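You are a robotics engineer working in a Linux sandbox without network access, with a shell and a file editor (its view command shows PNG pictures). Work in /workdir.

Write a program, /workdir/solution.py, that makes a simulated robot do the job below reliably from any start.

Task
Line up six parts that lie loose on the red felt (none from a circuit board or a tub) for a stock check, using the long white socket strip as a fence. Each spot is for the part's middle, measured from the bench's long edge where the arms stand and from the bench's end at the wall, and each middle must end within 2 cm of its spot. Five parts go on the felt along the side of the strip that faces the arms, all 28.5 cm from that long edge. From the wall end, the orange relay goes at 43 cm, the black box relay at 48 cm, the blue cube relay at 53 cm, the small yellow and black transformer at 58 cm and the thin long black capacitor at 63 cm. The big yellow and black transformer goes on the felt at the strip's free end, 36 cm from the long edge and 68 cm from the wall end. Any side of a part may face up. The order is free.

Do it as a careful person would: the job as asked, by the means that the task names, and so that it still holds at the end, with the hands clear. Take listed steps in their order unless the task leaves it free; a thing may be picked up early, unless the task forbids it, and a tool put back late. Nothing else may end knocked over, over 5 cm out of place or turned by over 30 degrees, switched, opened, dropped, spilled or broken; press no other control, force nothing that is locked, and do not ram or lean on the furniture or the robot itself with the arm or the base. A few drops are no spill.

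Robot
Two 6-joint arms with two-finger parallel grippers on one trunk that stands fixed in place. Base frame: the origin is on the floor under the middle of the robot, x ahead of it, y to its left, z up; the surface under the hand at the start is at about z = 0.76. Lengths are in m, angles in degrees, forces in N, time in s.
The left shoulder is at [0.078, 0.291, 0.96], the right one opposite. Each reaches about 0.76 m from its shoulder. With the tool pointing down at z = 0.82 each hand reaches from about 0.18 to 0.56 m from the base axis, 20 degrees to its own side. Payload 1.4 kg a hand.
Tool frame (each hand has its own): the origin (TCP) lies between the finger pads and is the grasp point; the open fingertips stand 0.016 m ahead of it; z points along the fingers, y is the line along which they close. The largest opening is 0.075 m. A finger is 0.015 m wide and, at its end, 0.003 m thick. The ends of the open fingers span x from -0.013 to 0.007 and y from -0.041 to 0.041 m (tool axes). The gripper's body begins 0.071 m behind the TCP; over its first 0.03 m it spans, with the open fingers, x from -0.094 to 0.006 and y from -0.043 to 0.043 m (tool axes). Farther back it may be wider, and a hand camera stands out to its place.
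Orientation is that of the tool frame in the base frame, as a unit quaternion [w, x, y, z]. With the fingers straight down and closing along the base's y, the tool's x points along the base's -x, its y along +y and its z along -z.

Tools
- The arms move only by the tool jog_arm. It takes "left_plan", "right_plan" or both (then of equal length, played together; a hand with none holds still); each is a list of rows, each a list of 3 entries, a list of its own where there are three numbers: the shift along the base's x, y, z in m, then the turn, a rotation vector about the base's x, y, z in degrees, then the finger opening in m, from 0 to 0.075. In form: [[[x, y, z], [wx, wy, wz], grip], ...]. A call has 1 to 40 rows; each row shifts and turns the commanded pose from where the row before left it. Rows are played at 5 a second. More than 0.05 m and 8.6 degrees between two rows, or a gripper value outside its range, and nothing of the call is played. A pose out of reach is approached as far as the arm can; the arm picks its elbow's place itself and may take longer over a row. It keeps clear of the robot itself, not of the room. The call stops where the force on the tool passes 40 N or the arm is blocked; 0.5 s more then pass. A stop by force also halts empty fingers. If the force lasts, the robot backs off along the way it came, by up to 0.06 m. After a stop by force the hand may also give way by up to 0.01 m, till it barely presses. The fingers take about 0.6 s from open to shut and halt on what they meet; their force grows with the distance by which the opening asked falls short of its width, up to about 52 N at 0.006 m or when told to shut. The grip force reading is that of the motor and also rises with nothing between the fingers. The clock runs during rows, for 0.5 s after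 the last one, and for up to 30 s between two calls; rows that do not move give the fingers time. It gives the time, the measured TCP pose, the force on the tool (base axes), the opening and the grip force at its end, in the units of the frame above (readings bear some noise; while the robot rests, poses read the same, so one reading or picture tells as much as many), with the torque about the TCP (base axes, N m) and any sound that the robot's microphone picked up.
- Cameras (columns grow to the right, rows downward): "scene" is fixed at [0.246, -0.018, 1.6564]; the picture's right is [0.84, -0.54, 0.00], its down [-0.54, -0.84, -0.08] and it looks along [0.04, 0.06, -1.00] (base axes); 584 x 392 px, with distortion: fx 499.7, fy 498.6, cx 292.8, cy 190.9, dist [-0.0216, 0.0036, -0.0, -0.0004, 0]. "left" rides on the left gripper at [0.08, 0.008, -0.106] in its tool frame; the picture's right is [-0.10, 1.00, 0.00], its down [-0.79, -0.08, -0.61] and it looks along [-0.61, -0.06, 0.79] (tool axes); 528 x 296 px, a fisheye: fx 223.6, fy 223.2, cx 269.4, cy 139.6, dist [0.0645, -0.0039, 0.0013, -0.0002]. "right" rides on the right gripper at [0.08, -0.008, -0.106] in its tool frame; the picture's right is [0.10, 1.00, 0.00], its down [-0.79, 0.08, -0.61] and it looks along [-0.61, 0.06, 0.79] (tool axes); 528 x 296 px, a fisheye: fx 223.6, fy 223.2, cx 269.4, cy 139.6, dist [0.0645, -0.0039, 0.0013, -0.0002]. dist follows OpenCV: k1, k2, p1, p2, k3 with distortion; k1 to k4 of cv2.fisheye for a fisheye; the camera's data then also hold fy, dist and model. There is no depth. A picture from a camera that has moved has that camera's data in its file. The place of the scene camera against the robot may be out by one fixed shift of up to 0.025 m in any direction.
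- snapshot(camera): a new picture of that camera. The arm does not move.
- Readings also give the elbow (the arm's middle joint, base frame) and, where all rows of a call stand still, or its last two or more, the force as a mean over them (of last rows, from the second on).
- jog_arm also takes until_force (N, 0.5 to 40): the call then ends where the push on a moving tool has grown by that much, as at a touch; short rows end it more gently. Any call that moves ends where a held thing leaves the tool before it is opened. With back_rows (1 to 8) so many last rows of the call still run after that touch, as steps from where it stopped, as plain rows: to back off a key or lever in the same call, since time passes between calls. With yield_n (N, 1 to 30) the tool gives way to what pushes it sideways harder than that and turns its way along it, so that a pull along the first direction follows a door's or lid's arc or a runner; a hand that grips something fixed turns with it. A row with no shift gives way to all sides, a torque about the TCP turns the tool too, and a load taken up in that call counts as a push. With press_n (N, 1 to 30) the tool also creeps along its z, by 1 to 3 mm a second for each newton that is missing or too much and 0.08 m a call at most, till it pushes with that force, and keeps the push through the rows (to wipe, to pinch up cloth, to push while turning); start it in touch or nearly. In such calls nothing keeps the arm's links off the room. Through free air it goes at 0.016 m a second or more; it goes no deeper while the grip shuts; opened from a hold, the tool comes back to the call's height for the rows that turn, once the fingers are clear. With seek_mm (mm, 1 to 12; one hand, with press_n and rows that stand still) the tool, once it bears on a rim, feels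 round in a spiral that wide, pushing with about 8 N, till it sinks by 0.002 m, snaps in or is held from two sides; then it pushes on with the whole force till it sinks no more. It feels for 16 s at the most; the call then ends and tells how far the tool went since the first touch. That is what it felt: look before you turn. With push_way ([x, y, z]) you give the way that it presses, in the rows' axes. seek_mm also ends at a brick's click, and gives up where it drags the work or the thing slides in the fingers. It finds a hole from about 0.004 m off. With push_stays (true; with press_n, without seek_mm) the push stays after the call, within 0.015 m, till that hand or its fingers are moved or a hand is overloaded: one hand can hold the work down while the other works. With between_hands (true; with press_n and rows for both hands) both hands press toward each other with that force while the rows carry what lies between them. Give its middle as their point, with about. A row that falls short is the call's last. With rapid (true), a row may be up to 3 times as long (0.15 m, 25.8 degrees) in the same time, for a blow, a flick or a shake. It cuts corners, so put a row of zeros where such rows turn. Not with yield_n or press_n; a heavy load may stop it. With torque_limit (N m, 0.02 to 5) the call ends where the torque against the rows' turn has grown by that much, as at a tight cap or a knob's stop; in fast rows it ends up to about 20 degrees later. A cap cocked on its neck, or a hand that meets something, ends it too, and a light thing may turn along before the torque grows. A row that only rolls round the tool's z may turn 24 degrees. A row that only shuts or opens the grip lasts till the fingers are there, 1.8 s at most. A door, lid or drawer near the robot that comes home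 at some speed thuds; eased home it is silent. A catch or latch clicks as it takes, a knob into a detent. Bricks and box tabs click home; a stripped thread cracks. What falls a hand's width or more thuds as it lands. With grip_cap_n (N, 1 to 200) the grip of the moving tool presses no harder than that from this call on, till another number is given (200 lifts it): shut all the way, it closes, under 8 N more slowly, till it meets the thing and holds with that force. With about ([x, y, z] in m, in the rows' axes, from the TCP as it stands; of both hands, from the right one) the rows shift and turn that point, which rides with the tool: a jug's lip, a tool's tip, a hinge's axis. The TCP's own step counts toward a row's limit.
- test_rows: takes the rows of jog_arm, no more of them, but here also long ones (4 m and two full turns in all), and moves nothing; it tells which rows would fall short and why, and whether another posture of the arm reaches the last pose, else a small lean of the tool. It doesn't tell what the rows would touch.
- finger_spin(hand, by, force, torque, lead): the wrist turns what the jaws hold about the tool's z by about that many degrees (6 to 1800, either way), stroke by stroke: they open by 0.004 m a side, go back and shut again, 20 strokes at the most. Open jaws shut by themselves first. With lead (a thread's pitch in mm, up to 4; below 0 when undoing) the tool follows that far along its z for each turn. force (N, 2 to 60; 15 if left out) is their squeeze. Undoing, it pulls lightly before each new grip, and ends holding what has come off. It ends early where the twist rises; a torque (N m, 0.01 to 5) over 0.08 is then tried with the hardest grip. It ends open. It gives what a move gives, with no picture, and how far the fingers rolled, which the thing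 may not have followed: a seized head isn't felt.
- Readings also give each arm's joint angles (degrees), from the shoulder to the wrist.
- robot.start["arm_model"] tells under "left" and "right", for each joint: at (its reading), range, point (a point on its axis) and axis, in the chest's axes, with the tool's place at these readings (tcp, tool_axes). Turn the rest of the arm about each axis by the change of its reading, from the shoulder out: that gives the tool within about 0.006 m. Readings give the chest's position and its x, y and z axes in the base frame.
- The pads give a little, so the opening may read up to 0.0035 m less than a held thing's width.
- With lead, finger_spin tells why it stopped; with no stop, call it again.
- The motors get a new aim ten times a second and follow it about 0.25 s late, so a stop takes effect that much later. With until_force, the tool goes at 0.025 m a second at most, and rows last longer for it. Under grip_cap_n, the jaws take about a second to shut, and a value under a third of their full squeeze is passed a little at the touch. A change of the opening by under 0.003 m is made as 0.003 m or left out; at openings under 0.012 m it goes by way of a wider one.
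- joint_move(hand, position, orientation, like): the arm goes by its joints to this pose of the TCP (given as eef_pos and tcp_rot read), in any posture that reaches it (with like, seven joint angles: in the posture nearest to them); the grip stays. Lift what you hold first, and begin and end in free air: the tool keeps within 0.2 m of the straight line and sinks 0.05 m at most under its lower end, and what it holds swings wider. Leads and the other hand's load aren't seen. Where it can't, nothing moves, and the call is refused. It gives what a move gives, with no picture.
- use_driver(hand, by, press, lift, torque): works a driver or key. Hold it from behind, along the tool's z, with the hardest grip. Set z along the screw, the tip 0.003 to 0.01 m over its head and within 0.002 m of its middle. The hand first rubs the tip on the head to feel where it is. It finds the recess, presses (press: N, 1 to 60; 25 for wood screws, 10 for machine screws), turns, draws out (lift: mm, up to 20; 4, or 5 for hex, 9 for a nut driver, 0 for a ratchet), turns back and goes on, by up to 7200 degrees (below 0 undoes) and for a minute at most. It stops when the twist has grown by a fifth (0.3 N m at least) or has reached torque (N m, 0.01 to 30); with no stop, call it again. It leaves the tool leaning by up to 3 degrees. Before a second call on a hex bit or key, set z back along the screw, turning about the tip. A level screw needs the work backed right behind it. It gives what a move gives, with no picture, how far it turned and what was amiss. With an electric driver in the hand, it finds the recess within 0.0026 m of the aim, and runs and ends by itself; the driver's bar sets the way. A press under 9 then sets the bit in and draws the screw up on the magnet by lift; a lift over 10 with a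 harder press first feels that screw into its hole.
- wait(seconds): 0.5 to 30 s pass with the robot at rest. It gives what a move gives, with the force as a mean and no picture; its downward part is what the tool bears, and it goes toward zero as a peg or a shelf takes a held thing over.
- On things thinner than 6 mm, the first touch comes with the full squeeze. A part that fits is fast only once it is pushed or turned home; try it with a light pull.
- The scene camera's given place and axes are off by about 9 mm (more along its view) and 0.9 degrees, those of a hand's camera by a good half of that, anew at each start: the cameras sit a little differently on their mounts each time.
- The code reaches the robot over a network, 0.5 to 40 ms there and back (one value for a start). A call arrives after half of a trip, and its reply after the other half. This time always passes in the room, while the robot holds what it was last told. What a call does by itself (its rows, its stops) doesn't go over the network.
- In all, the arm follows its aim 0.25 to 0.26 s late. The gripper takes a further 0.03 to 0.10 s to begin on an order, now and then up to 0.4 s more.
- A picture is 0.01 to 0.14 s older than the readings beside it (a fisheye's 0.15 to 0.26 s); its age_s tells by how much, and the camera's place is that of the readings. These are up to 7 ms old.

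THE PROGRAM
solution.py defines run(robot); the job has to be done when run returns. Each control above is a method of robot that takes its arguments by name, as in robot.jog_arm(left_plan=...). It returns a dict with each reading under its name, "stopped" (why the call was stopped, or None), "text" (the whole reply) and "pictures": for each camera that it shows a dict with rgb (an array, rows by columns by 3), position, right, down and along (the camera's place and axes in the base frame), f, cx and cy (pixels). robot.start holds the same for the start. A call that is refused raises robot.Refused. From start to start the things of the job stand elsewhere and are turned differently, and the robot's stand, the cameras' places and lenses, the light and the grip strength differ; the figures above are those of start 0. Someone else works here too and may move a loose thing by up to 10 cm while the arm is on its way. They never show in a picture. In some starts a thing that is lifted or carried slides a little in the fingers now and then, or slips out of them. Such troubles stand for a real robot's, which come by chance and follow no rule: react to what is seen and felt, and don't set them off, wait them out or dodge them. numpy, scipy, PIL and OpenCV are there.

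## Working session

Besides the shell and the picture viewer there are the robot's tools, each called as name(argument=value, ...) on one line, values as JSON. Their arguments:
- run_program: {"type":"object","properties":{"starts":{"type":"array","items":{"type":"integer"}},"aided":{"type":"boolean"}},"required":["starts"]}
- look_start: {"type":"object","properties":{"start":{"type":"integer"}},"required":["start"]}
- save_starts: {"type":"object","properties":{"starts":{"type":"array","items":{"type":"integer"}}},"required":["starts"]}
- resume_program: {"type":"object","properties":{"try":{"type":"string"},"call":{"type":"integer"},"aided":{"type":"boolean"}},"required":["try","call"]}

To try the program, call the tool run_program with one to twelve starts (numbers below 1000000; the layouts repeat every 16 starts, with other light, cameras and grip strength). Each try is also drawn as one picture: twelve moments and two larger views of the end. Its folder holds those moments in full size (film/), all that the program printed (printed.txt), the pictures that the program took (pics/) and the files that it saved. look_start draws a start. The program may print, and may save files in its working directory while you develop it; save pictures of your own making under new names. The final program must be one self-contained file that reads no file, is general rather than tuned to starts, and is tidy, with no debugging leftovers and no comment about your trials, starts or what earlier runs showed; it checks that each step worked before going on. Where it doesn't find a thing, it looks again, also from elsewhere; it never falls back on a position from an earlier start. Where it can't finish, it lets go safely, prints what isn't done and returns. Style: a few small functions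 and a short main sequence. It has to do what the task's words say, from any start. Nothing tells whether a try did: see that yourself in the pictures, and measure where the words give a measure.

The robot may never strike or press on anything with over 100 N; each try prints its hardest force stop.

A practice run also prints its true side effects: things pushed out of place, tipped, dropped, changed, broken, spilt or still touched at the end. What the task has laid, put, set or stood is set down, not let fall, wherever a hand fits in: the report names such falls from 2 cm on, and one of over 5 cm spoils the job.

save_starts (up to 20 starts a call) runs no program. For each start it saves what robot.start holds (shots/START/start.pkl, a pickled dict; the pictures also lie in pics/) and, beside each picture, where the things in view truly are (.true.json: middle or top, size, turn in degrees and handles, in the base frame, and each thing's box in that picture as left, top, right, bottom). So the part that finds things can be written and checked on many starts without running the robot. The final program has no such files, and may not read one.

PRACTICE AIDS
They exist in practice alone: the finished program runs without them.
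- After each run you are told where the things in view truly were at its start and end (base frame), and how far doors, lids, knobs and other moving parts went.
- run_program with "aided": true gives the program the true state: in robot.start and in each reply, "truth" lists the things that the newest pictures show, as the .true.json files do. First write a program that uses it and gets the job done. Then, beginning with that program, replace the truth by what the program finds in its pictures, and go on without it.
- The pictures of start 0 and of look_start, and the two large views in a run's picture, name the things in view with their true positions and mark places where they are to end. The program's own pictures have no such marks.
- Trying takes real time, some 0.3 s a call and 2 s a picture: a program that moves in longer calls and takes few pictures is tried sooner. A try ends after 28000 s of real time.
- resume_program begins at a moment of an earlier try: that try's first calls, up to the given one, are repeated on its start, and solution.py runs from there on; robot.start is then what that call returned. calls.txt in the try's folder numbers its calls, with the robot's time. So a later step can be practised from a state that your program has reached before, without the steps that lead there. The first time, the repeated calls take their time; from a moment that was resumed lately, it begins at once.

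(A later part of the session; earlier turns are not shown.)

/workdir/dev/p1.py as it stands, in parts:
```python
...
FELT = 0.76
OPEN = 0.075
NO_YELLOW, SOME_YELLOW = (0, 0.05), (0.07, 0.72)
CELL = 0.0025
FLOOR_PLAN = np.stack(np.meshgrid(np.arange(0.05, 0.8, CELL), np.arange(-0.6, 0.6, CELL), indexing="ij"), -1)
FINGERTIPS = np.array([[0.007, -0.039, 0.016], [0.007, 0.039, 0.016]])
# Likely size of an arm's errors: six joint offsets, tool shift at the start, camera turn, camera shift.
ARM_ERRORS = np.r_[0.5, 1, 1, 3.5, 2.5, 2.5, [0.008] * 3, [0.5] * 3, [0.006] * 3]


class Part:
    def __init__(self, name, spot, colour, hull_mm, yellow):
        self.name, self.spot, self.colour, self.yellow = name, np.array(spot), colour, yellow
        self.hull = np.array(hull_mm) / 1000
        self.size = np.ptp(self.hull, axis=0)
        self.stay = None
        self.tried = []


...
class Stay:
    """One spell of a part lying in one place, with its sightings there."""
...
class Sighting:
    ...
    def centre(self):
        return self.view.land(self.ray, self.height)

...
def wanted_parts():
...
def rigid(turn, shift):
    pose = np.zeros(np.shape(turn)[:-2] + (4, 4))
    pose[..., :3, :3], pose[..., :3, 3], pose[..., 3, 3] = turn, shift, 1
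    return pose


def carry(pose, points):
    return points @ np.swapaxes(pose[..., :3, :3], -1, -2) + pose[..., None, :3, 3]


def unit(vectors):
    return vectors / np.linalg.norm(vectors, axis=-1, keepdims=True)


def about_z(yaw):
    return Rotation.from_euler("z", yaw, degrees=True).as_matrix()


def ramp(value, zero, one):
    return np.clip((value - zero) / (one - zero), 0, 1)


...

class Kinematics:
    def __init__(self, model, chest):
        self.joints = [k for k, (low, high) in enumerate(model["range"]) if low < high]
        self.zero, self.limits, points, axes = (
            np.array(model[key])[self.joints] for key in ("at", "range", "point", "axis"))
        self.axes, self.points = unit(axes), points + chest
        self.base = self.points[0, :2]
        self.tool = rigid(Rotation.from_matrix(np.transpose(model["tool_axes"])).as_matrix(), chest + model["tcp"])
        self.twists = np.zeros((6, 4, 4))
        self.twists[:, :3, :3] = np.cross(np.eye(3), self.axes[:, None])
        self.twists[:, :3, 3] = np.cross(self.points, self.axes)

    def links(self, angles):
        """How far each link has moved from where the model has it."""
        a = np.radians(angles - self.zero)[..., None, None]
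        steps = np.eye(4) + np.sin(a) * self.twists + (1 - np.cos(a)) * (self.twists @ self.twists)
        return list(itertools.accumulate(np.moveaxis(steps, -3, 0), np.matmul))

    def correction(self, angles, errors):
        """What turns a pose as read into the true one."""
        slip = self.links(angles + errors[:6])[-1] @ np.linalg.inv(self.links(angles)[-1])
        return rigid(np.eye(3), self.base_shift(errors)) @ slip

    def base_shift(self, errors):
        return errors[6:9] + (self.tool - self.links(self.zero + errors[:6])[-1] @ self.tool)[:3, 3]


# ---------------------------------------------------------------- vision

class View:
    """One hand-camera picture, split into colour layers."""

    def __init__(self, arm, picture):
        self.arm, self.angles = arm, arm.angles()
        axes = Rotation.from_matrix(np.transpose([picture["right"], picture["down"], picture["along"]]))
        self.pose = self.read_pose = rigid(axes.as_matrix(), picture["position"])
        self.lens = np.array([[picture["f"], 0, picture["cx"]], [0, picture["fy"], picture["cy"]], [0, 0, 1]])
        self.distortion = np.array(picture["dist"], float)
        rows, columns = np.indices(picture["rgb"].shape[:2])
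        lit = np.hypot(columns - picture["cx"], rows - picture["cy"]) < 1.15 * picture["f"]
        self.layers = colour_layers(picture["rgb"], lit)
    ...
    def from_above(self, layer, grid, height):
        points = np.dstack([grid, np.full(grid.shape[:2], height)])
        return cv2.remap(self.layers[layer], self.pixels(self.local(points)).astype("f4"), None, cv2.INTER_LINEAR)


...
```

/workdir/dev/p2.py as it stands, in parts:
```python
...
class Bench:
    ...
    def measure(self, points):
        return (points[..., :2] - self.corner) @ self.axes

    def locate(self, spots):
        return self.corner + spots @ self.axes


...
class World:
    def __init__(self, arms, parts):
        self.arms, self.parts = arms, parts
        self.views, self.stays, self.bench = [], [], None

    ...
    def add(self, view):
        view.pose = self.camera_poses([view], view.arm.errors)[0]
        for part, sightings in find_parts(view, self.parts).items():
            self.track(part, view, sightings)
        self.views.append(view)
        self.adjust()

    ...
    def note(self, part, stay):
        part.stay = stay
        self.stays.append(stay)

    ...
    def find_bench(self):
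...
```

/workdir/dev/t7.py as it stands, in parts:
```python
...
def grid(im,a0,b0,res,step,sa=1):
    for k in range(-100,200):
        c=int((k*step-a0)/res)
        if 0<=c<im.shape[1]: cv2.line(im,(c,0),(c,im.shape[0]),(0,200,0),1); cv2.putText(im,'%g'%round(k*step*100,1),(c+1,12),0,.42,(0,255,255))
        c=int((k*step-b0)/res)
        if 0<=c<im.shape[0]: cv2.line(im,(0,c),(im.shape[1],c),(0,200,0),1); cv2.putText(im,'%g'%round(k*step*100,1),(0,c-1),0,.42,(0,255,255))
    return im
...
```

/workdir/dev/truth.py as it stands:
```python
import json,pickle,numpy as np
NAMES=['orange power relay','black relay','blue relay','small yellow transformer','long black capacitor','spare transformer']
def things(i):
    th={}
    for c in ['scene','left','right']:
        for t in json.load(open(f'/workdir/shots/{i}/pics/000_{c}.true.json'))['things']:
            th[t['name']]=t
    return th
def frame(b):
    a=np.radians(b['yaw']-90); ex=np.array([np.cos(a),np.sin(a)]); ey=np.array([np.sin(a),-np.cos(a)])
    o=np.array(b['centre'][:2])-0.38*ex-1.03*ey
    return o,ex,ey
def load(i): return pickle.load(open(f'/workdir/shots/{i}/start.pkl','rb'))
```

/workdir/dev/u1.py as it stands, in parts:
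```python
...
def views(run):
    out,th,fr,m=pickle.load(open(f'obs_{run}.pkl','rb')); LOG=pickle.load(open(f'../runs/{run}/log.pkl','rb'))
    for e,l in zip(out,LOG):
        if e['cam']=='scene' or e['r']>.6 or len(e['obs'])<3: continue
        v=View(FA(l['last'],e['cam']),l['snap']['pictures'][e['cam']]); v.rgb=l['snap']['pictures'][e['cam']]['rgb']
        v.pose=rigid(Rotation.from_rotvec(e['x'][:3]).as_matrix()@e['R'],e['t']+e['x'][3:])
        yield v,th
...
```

View /workdir/dev/t.png

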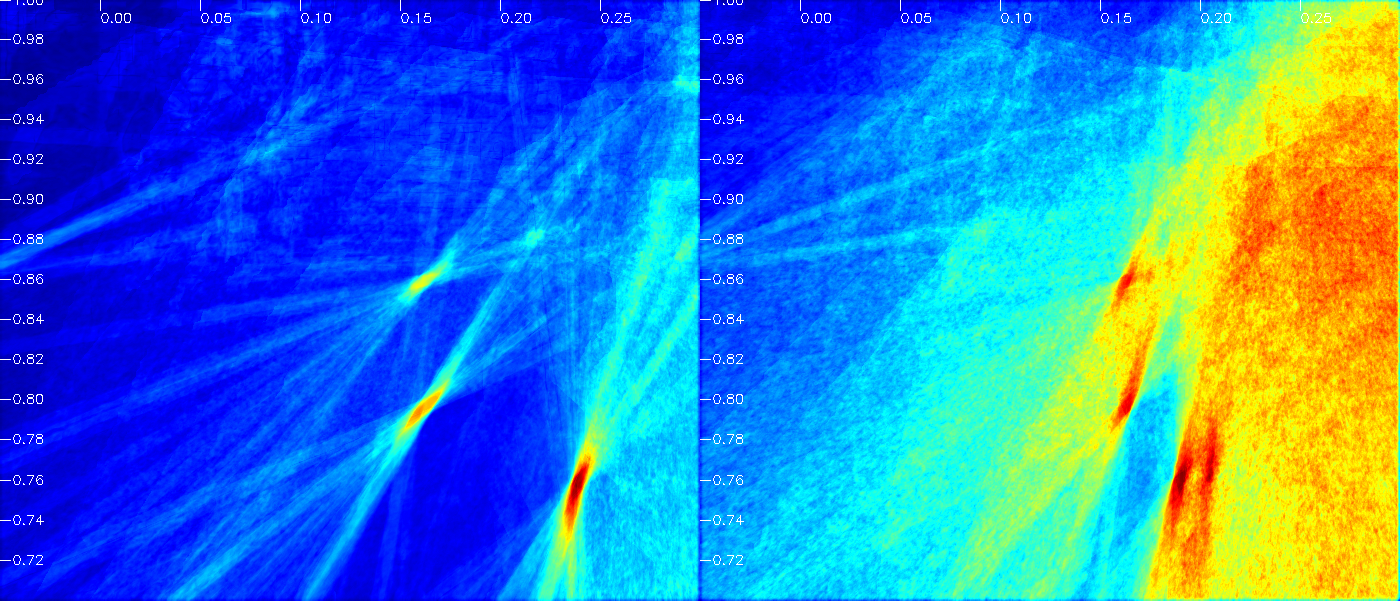

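```bash
cd /workdir/dev; python - <<'E'
s=open('p1.py').read()
a=s.index("class Kinematics:"); b=s.index("# ---------------------------------------------------------------- vision")
s=s[:a]+'''class Kinematics:
    """An arm's joint chain, with the errors that the pictures have revealed."""

    def __init__(self, model, chest):
        self.joints = [k for k, (low, high) in enumerate(model["range"]) if low < high]
        self.zero, self.limits, points, axes = (
            np.array(model[key])[self.joints] for key in ("at", "range", "point", "axis"))
        self.limits[2, 0] = STRAIGHT_ELBOW
        self.axes, self.points = unit(axes), points + chest
        self.base = self.points[0, :2]
        self.tool = rigid(Rotation.from_matrix(np.transpose(model["tool_axes"])).as_matrix(), chest + model["tcp"])
        self.twists = np.zeros((6, 4, 4))
        self.twists[:, :3, :3] = np.cross(np.eye(3), self.axes[:, None])
        self.twists[:, :3, 3] = np.cross(self.points, self.axes)
        self.errors = np.zeros(len(ARM_ERRORS))

    def links(self, angles):
        """How each link has moved from where the model has it."""
        a = np.radians(angles - self.zero)[..., None, None]
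        steps = np.eye(4) + np.sin(a) * self.twists + (1 - np.cos(a)) * (self.twists @ self.twists)
        return np.array(list(itertools.accumulate(np.moveaxis(steps, -3, 0), np.matmul)))

    def true_links(self, angles, errors):
        drift = (self.links(self.zero + errors[:6])[-1] @ self.tool - self.tool)[:3, 3]
        return shifted(self.links(angles + errors[:6]), errors[6:9] - drift)

    def correction(self, angles, errors):
        """What turns a pose as read into the true one."""
        return self.true_links(angles, errors)[-1] @ np.linalg.inv(self.links(angles)[-1])

    def solve(self, poses):
        """Joint readings for true tool poses, and their room to the joint limits (0 if out of reach)."""
        angles = np.tile(self.zero, (len(poses), 1))
        for _ in range(16):
            links = self.true_links(angles, self.errors)
            tool = links[-1] @ self.tool
            axes = np.einsum("jnab,jb->nja", links[..., :3, :3], self.axes)
            points = np.einsum("jnab,jb->nja", links[..., :3, :], np.c_[self.points, np.ones(6)])
            effect = np.dstack([np.cross(axes, tool[:, None, :3, 3] - points), 0.3 * axes])
            miss = np.c_[poses[:, :3, 3] - tool[:, :3, 3], 0.3 * np.radians(turn_between(tool, poses))]
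            step = np.linalg.solve(effect @ effect.transpose(0, 2, 1) + 1e-4 * np.eye(6), effect @ miss[..., None])
            angles = np.clip(angles + np.clip(np.degrees(step[..., 0]), -25, 25), *self.limits.T)
        room = np.abs(angles[..., None] - self.limits).min((1, 2))
        return angles, room * (np.linalg.norm(miss, axis=1) < 0.001)


class Arm(Kinematics):
    def __init__(self, robot, side):
        super().__init__(robot.start["arm_model"][side], np.array(robot.start["chest position"]))
        self.robot, self.side, self.reading, self.opening = robot, side, robot.start, OPEN

    def read(self, name):
        return np.array(self.reading[f"{self.side}_{name}"])

    def angles(self):
        return self.read("joint angles")[self.joints]

    def read_pose(self):
        return rigid(Rotation.from_quat(np.roll(self.read("tcp_rot"), -1)).as_matrix(), self.read("eef_pos"))

    def pose(self):
        return self.correction(self.angles(), self.errors) @ self.read_pose()

    def distance_to(self, goal):
        return np.linalg.norm((goal - self.pose())[:3, 3])

    def jog(self, steps, **limits):
        """Play (shift, turn) steps; False if the robot stopped them."""
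        rows = [[list(shift), list(turn), self.opening] for shift, turn in steps]
        for first in range(0, len(rows), 40):
            self.reading = self.robot.jog_arm(**{f"{self.side}_plan": rows[first:first + 40]}, **limits)
            if self.reading["stopped"]:
                return False
        return True

    def move(self, goal, step=0.03, within=0.015, tries=2, **limits):
        """Go straight to a true pose, making up for the trail of the soft joints; True if it got there."""
        for _ in range(tries):
            path = waypoints(self.pose(), goal, step)
            path = np.linalg.inv(self.correction(self.solve(path)[0], self.errors)) @ path
            steps = zip(np.diff(path[:, :3, 3], axis=0).tolist(), turn_between(path[:-1], path[1:]).tolist())
            if not self.jog([*steps, STILL], **limits) or self.distance_to(goal) < within:
                break
        return self.distance_to(goal) < within

    def set_fingers(self, opening):
        self.opening = float(np.clip(opening, 0, OPEN))
        self.jog([STILL] * 3, grip_cap_n=GRIP_FORCE)

    def photograph(self):
        """A view taken once the arm has come to rest."""
        for _ in range(4):
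            before = self.angles()
            self.reading = self.robot.wait(seconds=0.5)
            if np.abs(self.angles() - before).max() < 0.25:
                break
        return View(self, self.robot.snapshot(camera=self.side)["pictures"][self.side])


'''+s[b:]
s=s.replace('''def ramp(value''','''def shifted(pose, shift):
    return rigid(np.eye(3), shift) @ pose


def raised(pose, height):
    return shifted(pose, (0, 0, height))


def turn_between(start, end):
    return Rotation.from_matrix(end[..., :3, :3] @ np.swapaxes(start[..., :3, :3], -1, -2)).as_rotvec(degrees=True)


def tool_turn(heading, lean, tilt=0):
    """Fingers down, their tips leaning toward the heading; the hand camera is behind them."""
    angles = np.stack(np.broadcast_arrays(heading, -lean, tilt), -1)
    return Rotation.from_euler("ZYX", angles, degrees=True).as_matrix() * (-1, 1, -1)


def tool_angles(pose):
    return Rotation.from_matrix(pose[..., :3, :3] * (-1, 1, -1)).as_euler("ZYX", degrees=True) * (1, -1, 1)


def waypoints(start, goal, step):
    """Poses along the straight way; the heading never swings round through the robot's rear."""
    ends = [np.r_[pose[:3, 3], tool_angles(pose)] for pose in (start, goal)]
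    change = ends[1] - ends[0]
    count = int(max(np.linalg.norm(change[:3]) / step, np.linalg.norm(change[3:]) / 7)) + 2
    between = np.linspace(*ends, count)
    return rigid(tool_turn(*between[:, 3:].T), between[:, :3])


def ramp(value''',1)
s=s.replace("OPEN = 0.075\n","""OPEN = 0.075
GRIP_FORCE = 18
STILL = ([0, 0, 0], [0, 0, 0])
STRAIGHT_ELBOW = 25
CARRY_HEIGHT = 0.036
HOVER_HEIGHT = 0.11
GRIP_SLACK, RELEASE_SLACK = 0.008, 0.005
TOLERANCE = 0.014
CAMERA = np.array([0.08, 0, -0.106])
PLATFORM = np.array([0.16, 0.41, 0.86])
""")
open('p1.py','w').write(s)
s=open('p2.py').read()
s=s.replace("self.views, self.stays, self.bench = [], [], None","self.views, self.stays, self.bench, self.room = [], [], None, None")
s+='''
    def map_obstacles(self):
        """Signed distance to whatever else stands on the bench: wherever no view has shown felt."""
        bare = sum(view.from_above("felt", FLOOR_PLAN, FELT) > 0.6 for view in self.views
                   if view.pose[2, 3] > FELT + 0.15) >= 2
        bare |= self.bench.measure(FLOOR_PLAN)[..., 0] < 0.008
        for part in self.parts:
            if part.stay:
                bare |= np.linalg.norm(FLOOR_PLAN - part.stay.centre[:2], axis=2) < 0.5 * np.hypot(*part.size[:2]) + 0.003
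        taken = ndimage.binary_opening(~bare, iterations=2)
        self.room = CELL * (ndimage.distance_transform_edt(~taken) - ndimage.distance_transform_edt(taken))

    def clearance(self, points, ignore):
        """The least gap of each set of points to the fixed things, the robot's platform and the other parts."""
        cells = np.clip(np.rint((points[..., :2] - FLOOR_PLAN[0, 0]) / CELL), 0, np.array(self.room.shape) - 1)
        beside, height = self.room[cells[..., 0].astype(int), cells[..., 1].astype(int)], points[..., 2] - FELT
        # Fixed things are taken to be 25 mm high at their rim and to rise inward from there.
        gaps = [np.maximum(beside, 0.7 * (height - 0.025 + np.maximum(beside, -0.04))),
                (np.abs(points) - PLATFORM).max(-1) - 0.004]
        for part in self.parts:
            if part.stay and part is not ignore:
                gaps.append((np.abs((points - part.stay.centre) @ about_z(part.stay.yaw)) - part.size / 2).max(-1))
        return np.min(gaps, 0).min(-1)

    def error(self, part):
        """How far the part was last seen from its spot."""
        if not part.stay:
            return np.inf
        return np.linalg.norm(self.bench.measure(part.stay.centre) - part.spot)

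    def astray(self):
        return [part for part in self.parts if self.error(part) > TOLERANCE]
'''
open('p2.py','w').write(s)
E
cat > p3.py <<'E'


# ---------------------------------------------------------------- planning

@dataclass
class Plan:
    cost: float
    arm: Arm
    part: Part
    pick: np.ndarray
    place: np.ndarray
    width: float


def combinations(*values):
    return [grid.ravel() for grid in np.meshgrid(*values)]


def hand_points(width, slack):
    """Tool-frame points on the wedge-shaped fingers, opened round each width, and on the camera."""
    depth, along, outward, side = combinations([0, 0.008, 0.016, 0.027, 0.04, 0.055, 0.07], [0, 0.3, 0.65, 1],
                                               [0, 1], [-1, 1])
    across = side * (np.asarray(width)[..., None] / 2 + outward * (slack + 0.003 + 0.5 * depth))
    fingers = np.stack(np.broadcast_arrays(0.007 - along * (0.02 + 0.7 * depth), across, 0.016 - depth), -1)
    camera = CAMERA + np.transpose(combinations([-0.018, 0.018], [-0.025, 0, 0.025], [0.015, -0.02, -0.06]))
    body = np.transpose(combinations([-0.094, -0.05, 0.006], [-0.045, 0.045], [-0.071]))
    rest = np.r_[camera, body]
    return np.concatenate([fingers, np.broadcast_to(rest, fingers.shape[:-2] + rest.shape)], -2)


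def load_points(part):
    """Points round the foot of a part that is held in line with the hand: (ahead, aside, up)."""
    half = part.size[:2] / 2 if part.slender else part.size[[0, 0]] / 2
    return np.transpose(combinations([-1, 0, 1], [-1, 0, 1], [0])) * np.r_[half, 0]


def grip_poses(part, places, headings, leans):
    """Tool poses that put the pads on either side of a part, with the fingertips just clear of the felt."""
    turn = tool_turn(headings, leans)
    lowest = (turn[:, 2] @ np.transpose([(0.007, 0, 0.016), (-0.013, 0, 0.016)])).min(1)
    tip_height = max(0.002, part.size[2] - 0.017)
    return rigid(turn, np.c_[places - 0.01 * turn[:, :2, 2], FELT + tip_height - lowest])


def hover(poses):
    """Drawn back along the fingers to where the hand camera sees the place well."""
    poses = poses.copy()
    poses[..., :3, 3] += poses[..., :3, 2] * HOVER_HEIGHT / poses[..., 2:3, 2]
    return poses


def reach_cost(world, arm, poses):
    room = np.minimum(arm.solve(poses)[1], arm.solve(hover(poses))[1] + 3)
    other = next(a for a in world.arms if a is not arm)
    apart = np.linalg.norm(poses[:, :2, 3] - rest_pose(world, other)[:2, 3], axis=1)
    cost = 3 * ramp(room, 22, 5) + 4 * ramp(apart, 0.26, 0.19) + np.abs(tool_angles(poses)[:, 1] - 20) / 25
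    return np.where((room > 5) & (apart > 0.19), cost, np.inf)


def gap_cost(gap):
    return np.where(gap > 0, 5 * ramp(gap, 0.008, 0), np.inf)


def pick_options(world, arm, part):
    """Grips on the part where it lies: poses, the widths they close on and their costs."""
    twists, leans = combinations(np.arange(-180, 180, 15), np.arange(-30, 50, 5))
    headings = (part.stay.yaw + twists + 180) % 360 - 180
    centre, (cos, sin) = part.stay.centre, np.abs([np.cos(np.radians(twists)), np.sin(np.radians(twists))])
    poses = grip_poses(part, centre[:2], headings, leans)
    widths = sin * part.size[0] + cos * part.size[1]
    # Close square to the faces: across a slender part, and else on the ends, which carry no pins.
    cost = 8 * sin * cos + (20 * sin ** 2 if part.slender else 0.7 * cos ** 2)
    cost += reach_cost(world, arm, poses) + np.where(np.abs(headings) < 165, 0, np.inf)
    for used, heading in part.tried:
        cost += 1 + 2 * (used is arm) * (np.abs(headings - heading) < 35)
    poses, widths, cost = (array[cost < 15] for array in (poses, widths, cost))
    eyes = carry(hover(poses), CAMERA[None])
    sight = centre + (eyes - centre) * np.linspace(0.1, 0.6, 11)[:, None]
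    cost += gap_cost(world.clearance(carry(poses, hand_points(widths, GRIP_SLACK)), part))
    return poses, widths, cost + 5 * ramp(world.clearance(sight, part), 0.008, -0.004)


def place_options(world, arm, part, targets, target_costs):
    """Ways to set the part down at one of some bench places: poses and their costs."""
    which, headings, leans = combinations(np.arange(len(targets)), np.arange(-150, 151, 15), np.arange(-30, 50, 5))
    places = world.bench.locate(targets)[which]
    poses = grip_poses(part, places, headings, leans)
    cost = reach_cost(world, arm, poses) + target_costs[which]
    poses, places, headings, cost = (array[np.isfinite(cost)] for array in (poses, places, headings, cost))
    width = part.size[1 if part.slender else 0]
    load = np.c_[places, np.full(len(places), FELT)][:, None] + load_points(part) @ about_z(-headings)
    points = np.concatenate([carry(poses, hand_points(width, RELEASE_SLACK)), load], 1)
    return poses, cost + gap_cost(world.clearance(points, part))


def way_is_clear(world, part, pick, place, width):
    path = waypoints(raised(pick, CARRY_HEIGHT), raised(place, CARRY_HEIGHT), 0.01)
    foot = np.r_[part.stay.centre[:2], FELT] + load_points(part) @ about_z(-tool_angles(pick)[0])
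    points = np.r_[hand_points(width, 0), carry(np.linalg.inv(pick), foot)]
    return world.clearance(carry(path, points), part).min() > 0.002


def plan_move(world, arm, part, targets, target_costs):
    """The cheapest way for this arm to take the part to one of the targets, or None."""
    picks, widths, pick_costs = pick_options(world, arm, part)
    if not np.isfinite(pick_costs).any():
        return None
    places, place_costs = place_options(world, arm, part, targets, target_costs)
    if not len(places):
        return None
    (pick_headings, pick_leans, _), (place_headings, place_leans, _) = tool_angles(picks).T, tool_angles(places).T
    tipping = np.abs(pick_leans[:, None] - place_leans)
    costs = (pick_costs[:, None] + place_costs + np.where(tipping < 16, tipping / 6, np.inf)
             + np.abs(pick_headings[:, None] - place_headings) / 200)
    for best in np.argsort(costs, axis=None)[:60]:
        i, j = np.unravel_index(best, costs.shape)
        place = raised(places[j], 0.5 * part.size[0] * np.sin(np.radians(tipping[i, j])))
        if np.isfinite(costs[i, j]) and way_is_clear(world, part, picks[i], place, widths[i]):
            return Plan(costs[i, j], arm, part, picks[i], place, widths[i])
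    return None


def plan_to_spot(world, arm, part):
    nudges = np.array([(0, 0), (-5, 0), (0, 5), (0, -5), (-9, 0), (0, 9), (0, -9), (-6, 6), (-6, -6)]) / 1000
    return plan_move(world, arm, part, part.spot + nudges, np.linalg.norm(nudges, axis=1) / 0.003)


def plan_aside(world, arm, part):
    """To open felt in the middle, from where the part is easier to take and is in nothing's way."""
    targets = np.transpose(combinations([0.12, 0.18], np.arange(0.44, 0.72, 0.05)))
    targets = targets[np.linalg.norm(targets - world.bench.measure(part.stay.centre), axis=1) > 0.05]
    return plan_move(world, arm, part, targets, np.linalg.norm(targets - part.spot, axis=1) / 0.05)


def cheapest(plans):
    return min(filter(None, plans), key=lambda plan: plan.cost - 200 * plan.part.size[2], default=None)


# ---------------------------------------------------------------- looking and handling

def rest_pose(world, arm):
    """Up and out to the arm's own side, but well off the wall."""
    places = np.c_[np.full(4, 0.28), np.sign(arm.base[1]) * np.array([0.3, 0.26, 0.22, 0.18])]
    clear = [place for place in places if world.bench and world.bench.measure(place)[1] > 0.285]
    return rigid(tool_turn(0, 10), np.r_[clear[0] if clear else places[-1], 0.98])


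def rest(world, arm):
    if arm.distance_to(rest_pose(world, arm)) > 0.03:
        arm.move(rest_pose(world, arm), step=0.04)


def look_from(world, arm, pose):
    for other in world.arms:
        if other is not arm:
            rest(world, other)
    arm.move(pose, step=0.04)
    if arm.read("opening") < OPEN - 0.003:
        arm.set_fingers(OPEN)
    world.add(arm.photograph())
    return world.views[-1]


def viewpoint(world, arm, spot, turn, lean, height):
    """A pose in easy reach from which the hand camera looks toward a place on the bench."""
    target = np.r_[world.bench.locate(np.array(spot)), FELT]
    way = target[:2] - arm.base
    tool = tool_turn(np.degrees(np.arctan2(way[1], way[0])) + turn, lean)
    sight = tool @ (-0.34, 0, 0.94)
    place = target + sight * height / sight[2] - tool @ CAMERA
    place[:2] = world.bench.locate(np.maximum(world.bench.measure(place), (-np.inf, 0.3)))
    out = np.maximum(place[:2], (0.26, -np.inf)) - arm.base
    place[:2] = arm.base + unit(out) * np.clip(np.linalg.norm(out), 0.27, 0.4 + lean / 400)
    return rigid(tool, place)


VIEWPOINTS = [((0.29, 0.49), 0, 25, 0.21), ((0.31, 0.64), 0, 25, 0.21), ((0.20, 0.56), 55, 10, 0.28),
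              ((0.20, 0.56), -55, 10, 0.28), ((0.15, 0.68), -30, 20, 0.22), ((0.20, 0.30), 40, 15, 0.30)]


def get_bearings(world):
    """Look round until the bench's corner is known, then all over the felt with both hands."""
    for arm in world.arms:
        rest(world, arm)
    for ahead in (0.34, 0.40):
        for arm in world.arms:
            for heading in (-60, 0, 60):
                look_from(world, arm, rigid(tool_turn(heading, 15), (ahead, np.sign(arm.base[1]) * 0.17, 0.98)))
        world.find_bench()
        if world.bench:
            for arm, view in itertools.product(world.arms[::-1], VIEWPOINTS):
                look_from(world, arm, viewpoint(world, arm, *view))
            world.find_bench()
            return


def count_parts(world, swing):
    """Look over the felt until every part has been seen afresh; returns those that were not."""
    fresh, unseen = [], world.parts
    for arm, (spot, turn, lean, height) in itertools.product(world.arms, VIEWPOINTS):
        if unseen:
            fresh.append(look_from(world, arm, viewpoint(world, arm, spot, turn + swing, lean, height)))
            unseen = [part for part in world.parts if not any(part.seen_in(view) for view in fresh)]
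    return unseen


def line_up_on(world, plan, planner):
    """Hover over the part and look, planning anew until the grip rests on a close picture."""
    for _ in range(4):
        view = look_from(world, plan.arm, hover(plan.pick))
        if not plan.part.seen_in(view):
            return None
        sighting = plan.part.stay.sightings[-1]
        plan.part.stay.centre = sighting.centre
        plan = planner(world, plan.arm, plan.part)
        if not plan or (plan.arm.distance_to(hover(plan.pick)) < 0.05 and sighting.distance < 0.32
                        and np.linalg.norm(turn_between(plan.arm.pose(), plan.pick)) < 35):
            return plan
    return None


def lower(arm, goal):
    """Come straight down, gently; True if the hand got there."""
    return (arm.move(raised(goal, 0.012), step=0.012, within=0.003, tries=3)
            and arm.move(goal, step=0.004, within=0.0015, tries=3, until_force=10)) or arm.distance_to(goal) < 0.006


def holds(arm, part):
    return part.size.min() - 0.006 < arm.read("opening") < np.hypot(*part.size[:2]) + 0.003


def let_go(arm):
    arm.set_fingers(arm.read("opening") + 2 * RELEASE_SLACK + 0.002)
    arm.move(raised(arm.pose(), CARRY_HEIGHT), step=0.01)


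def transfer(world, plan):
    """Pick the part up and set it down as planned; False if any step fails."""
    arm, part = plan.arm, plan.part
    arm.move(hover(plan.pick))
    arm.set_fingers(plan.width + 2 * GRIP_SLACK)
    if not (arm.move(raised(plan.pick, CARRY_HEIGHT), step=0.02, within=0.005, tries=3) and lower(arm, plan.pick)):
        arm.move(raised(plan.pick, CARRY_HEIGHT), step=0.01)
        return False
    arm.set_fingers(0)
    in_hand, part.stay = carry(np.linalg.inv(plan.pick), part.stay.centre[None]), None
    arrived = all(holds(arm, part) and arm.move(raised(pose, CARRY_HEIGHT), step=step, within=0.008, tries=3)
                  for pose, step in ((plan.pick, 0.008), (plan.place, 0.02)))
    if holds(arm, part):
        if not arrived:
            arm.move(raised(plan.pick, CARRY_HEIGHT), step=0.02)
        lower(arm, plan.place if arrived else plan.pick)
    done = holds(arm, part) and arrived
    if done:
        world.note(part, Stay(carry(arm.pose(), in_hand)[0]))
    let_go(arm)
    return done


def handle(world, plan, planner):
    """One attempt at a part, ending with a look at the result."""
    arm, part, heading = plan.arm, plan.part, tool_angles(plan.pick)[0]
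    plan = line_up_on(world, plan, planner)
    if not (plan and transfer(world, plan)) or planner is plan_aside:
        part.tried.append((arm, heading))
    if plan:
        look_from(world, arm, hover(raised(arm.pose(), -CARRY_HEIGHT)))


def next_move(world):
    """The best move to a spot, else one that makes room, with the planner that found it."""
    world.map_obstacles()
    parts = [part for part in world.astray() if part.stay and len(part.tried) < 8]
    for planner in (plan_to_spot, plan_aside):
        plan = cheapest(planner(world, arm, part) for arm in world.arms for part in parts)
        if plan:
            return plan, planner
    return None


def line_up(world):
    """Work until a fresh count shows every part on its spot; returns the parts that it does not."""
    for swing in (0, 25, -25, 45, -45, 0):
        for _ in range(20):
            move = all(part.stay for part in world.parts) and next_move(world)
            if not move:
                break
            handle(world, *move)
        unseen = count_parts(world, swing)
        undone = [part for part in world.parts if part in unseen or part in world.astray()]
        if not undone:
            break
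    return undone


def run(robot):
    world = World([Arm(robot, "left"), Arm(robot, "right")], wanted_parts())
    get_bearings(world)
    undone = line_up(world) if world.bench else world.parts
    for arm in world.arms:
        rest(world, arm)
    for part in undone:
        print(f"Not done: the {part.name} was not seen on its spot.")
E
python - <<'E'
s=open('/workdir/dev/p1.py').read()
s=s.replace('''        self.stay = None
        self.tried = []
''','''        self.slender = self.size[0] > 2 * self.size[1]
        self.stay = None
        self.tried = []

    def seen_in(self, view):
        return bool(self.stay) and any(sighting.view is view for sighting in self.stay.sightings)
''')
open('/workdir/dev/p1.py','w').write(s)
E
cat p1.py p2.py p3.py > sol.py; wc sol.py
cat > v1.py <<'E'
"""offline planning on logged views"""
from sol import *
import sol,pickle,time,sys
from truth import NAMES,things,frame,load
np.set_printoptions(precision=3,suppress=True,linewidth=190)
class R: pass
ims=[]
for run in sys.argv[1:]:
    i=int(run.split('start')[1]); r=R(); r.start=load(i)
    LOG=pickle.load(open(f'../runs/{run}/log.pkl','rb')); arms={s:Arm(r,s) for s in('left','right')}; W=World(list(arms.values()),wanted_parts())
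    L=[e for e in LOG if e['cam']=='left']; Rr=[e for e in LOG if e['cam']=='right']
    for e in L[1:4]+Rr[1:4]+['b']+L[4::3]+Rr[4::3]+['b']:
        if e=='b': W.find_bench()
        else:
            a=arms[e['cam']]; a.reading=e['last']; W.add(View(a,e['snap']['pictures'][e['cam']]))
    W.map_obstacles(); ims.append(cv2.applyColorMap((ramp(W.room,-.02,.02)*255).astype('u1')[::-1,::-1],cv2.COLORMAP_JET))
    for p in W.parts:
        for a in W.arms:
            t=time.time(); pl=plan_to_spot(W,a,p)
            print(run,p.name,a.side,'%.1fs'%(time.time()-t),pl and (round(pl.cost,1),tool_angles(pl.pick)[:2].round(),tool_angles(pl.place)[:2].round(),W.bench.measure(carry(pl.place,np.array([[0,0,.01]]))[0])-p.spot))
cv2.imwrite('t.png',np.hstack(ims))
E
python v1.py 005_start4 005_start5 005_start7
```

```text
  883  4710 41221 sol.py
005_start4 orange relay left 0.5s (np.float64(0.2), array([-15.,  20.]), array([ 0., 20.]), array([0., 0.]))
005_start4 orange relay right 0.4s None
005_start4 black relay left 0.5s (np.float64(0.8), array([-90.,  20.]), array([ 0., 20.]), array([0., 0.]))
005_start4 black relay right 0.4s (np.float64(6.7), array([90., 45.]), array([30., 45.]), array([-0.005,  0.   ]))
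005_start4 blue relay left 0.5s (np.float64(0.6), array([-50.,  20.]), array([ 0., 20.]), array([0., 0.]))
005_start4 blue relay right 0.5s (np.float64(3.7), array([40., 30.]), array([15., 40.]), array([0., 0.]))
005_start4 small transformer left 0.6s (np.float64(0.7), array([ 0., 20.]), array([ 0., 20.]), array([0., 0.]))
005_start4 small transformer right 0.5s (np.float64(1.9), array([ 0., 30.]), array([15., 30.]), array([0., 0.]))
005_start4 capacitor left 0.5s (np.float64(1.1), array([-90.,  20.]), array([ 0., 20.]), array([0., 0.]))
005_start4 capacitor right 0.5s (np.float64(3.0), array([90., 25.]), array([15., 25.]), array([0., 0.]))
005_start4 big transformer left 0.4s (np.float64(4.8), array([-75.,  35.]), array([-60.,  35.]), array([-0.006,  0.006]))
005_start4 big transformer right 0.5s (np.float64(2.8), array([15., 40.]), array([60., 40.]), array([0., 0.]))
005_start5 orange relay left 0.5s (np.float64(0.8), array([-10.,  20.]), array([ 0., 20.]), array([-0., -0.]))
005_start5 orange relay right 0.4s (np.float64(7.7), array([80., 40.]), array([15., 40.]), array([-0., -0.]))
005_start5 black relay left 0.5s (np.float64(1.1), array([ 0., 25.]), array([ 0., 25.]), array([-0., -0.]))
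005_start5 black relay right 0.4s (np.float64(4.4), array([ 0., 30.]), array([ 0., 30.]), array([-0., -0.]))
005_start5 blue relay left 0.5s (np.float64(1.5), array([-75.,  25.]), array([ 0., 25.]), array([-0., -0.]))
005_start5 blue relay right 0.4s (np.float64(1.6), array([105.,  25.]), array([ 0., 25.]), array([-0., -0.]))
005_start5 small transformer left 0.8s (np.float64(0.9), array([-115.,   20.]), array([ 0., 20.]), array([-0., -0.]))
005_start5 small transformer right 0.6s (np.float64(0.6), array([65., 20.]), array([ 0., 20.]), array([-0., -0.]))
005_start5 capacitor left 0.4s (np.float64(0.5), array([-90.,  20.]), array([ 0., 20.]), array([-0., -0.]))
005_start5 capacitor right 0.5s (np.float64(0.5), array([90., 20.]), array([ 0., 20.]), array([-0., -0.]))
005_start5 big transformer left 0.4s (np.float64(8.8), array([-5., 45.]), array([-60.,  40.]), array([-0.   ,  0.005]))
005_start5 big transformer right 0.5s (np.float64(0.3), array([85., 20.]), array([75., 20.]), array([-0., -0.]))
005_start7 orange relay left 0.4s None
005_start7 orange relay right 0.4s (np.float64(5.0), array([50., 45.]), array([-30.,  45.]), array([-0., -0.]))
005_start7 black relay left 0.0s None
005_start7 black relay right 0.4s (np.float64(0.9), array([45., 25.]), array([-45.,  25.]), array([-0., -0.]))
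005_start7 blue relay left 0.4s None
005_start7 blue relay right 0.5s (np.float64(1.1), array([85., 25.]), array([-45.,  25.]), array([-0., -0.]))
005_start7 small transformer left 0.0s None
005_start7 small transformer right 0.5s (np.float64(1.0), array([-25.,  20.]), array([-45.,  20.]), array([-0., -0.]))
005_start7 capacitor left 0.0s None
005_start7 capacitor right 0.5s (np.float64(0.8), array([45., 25.]), array([-45.,  25.]), array([-0., -0.]))
005_start7 big transformer left 0.0s None
005_start7 big transformer right 0.5s (np.float64(0.6), array([-80.,  20.]), array([30., 20.]), array([-0., -0.]))
```

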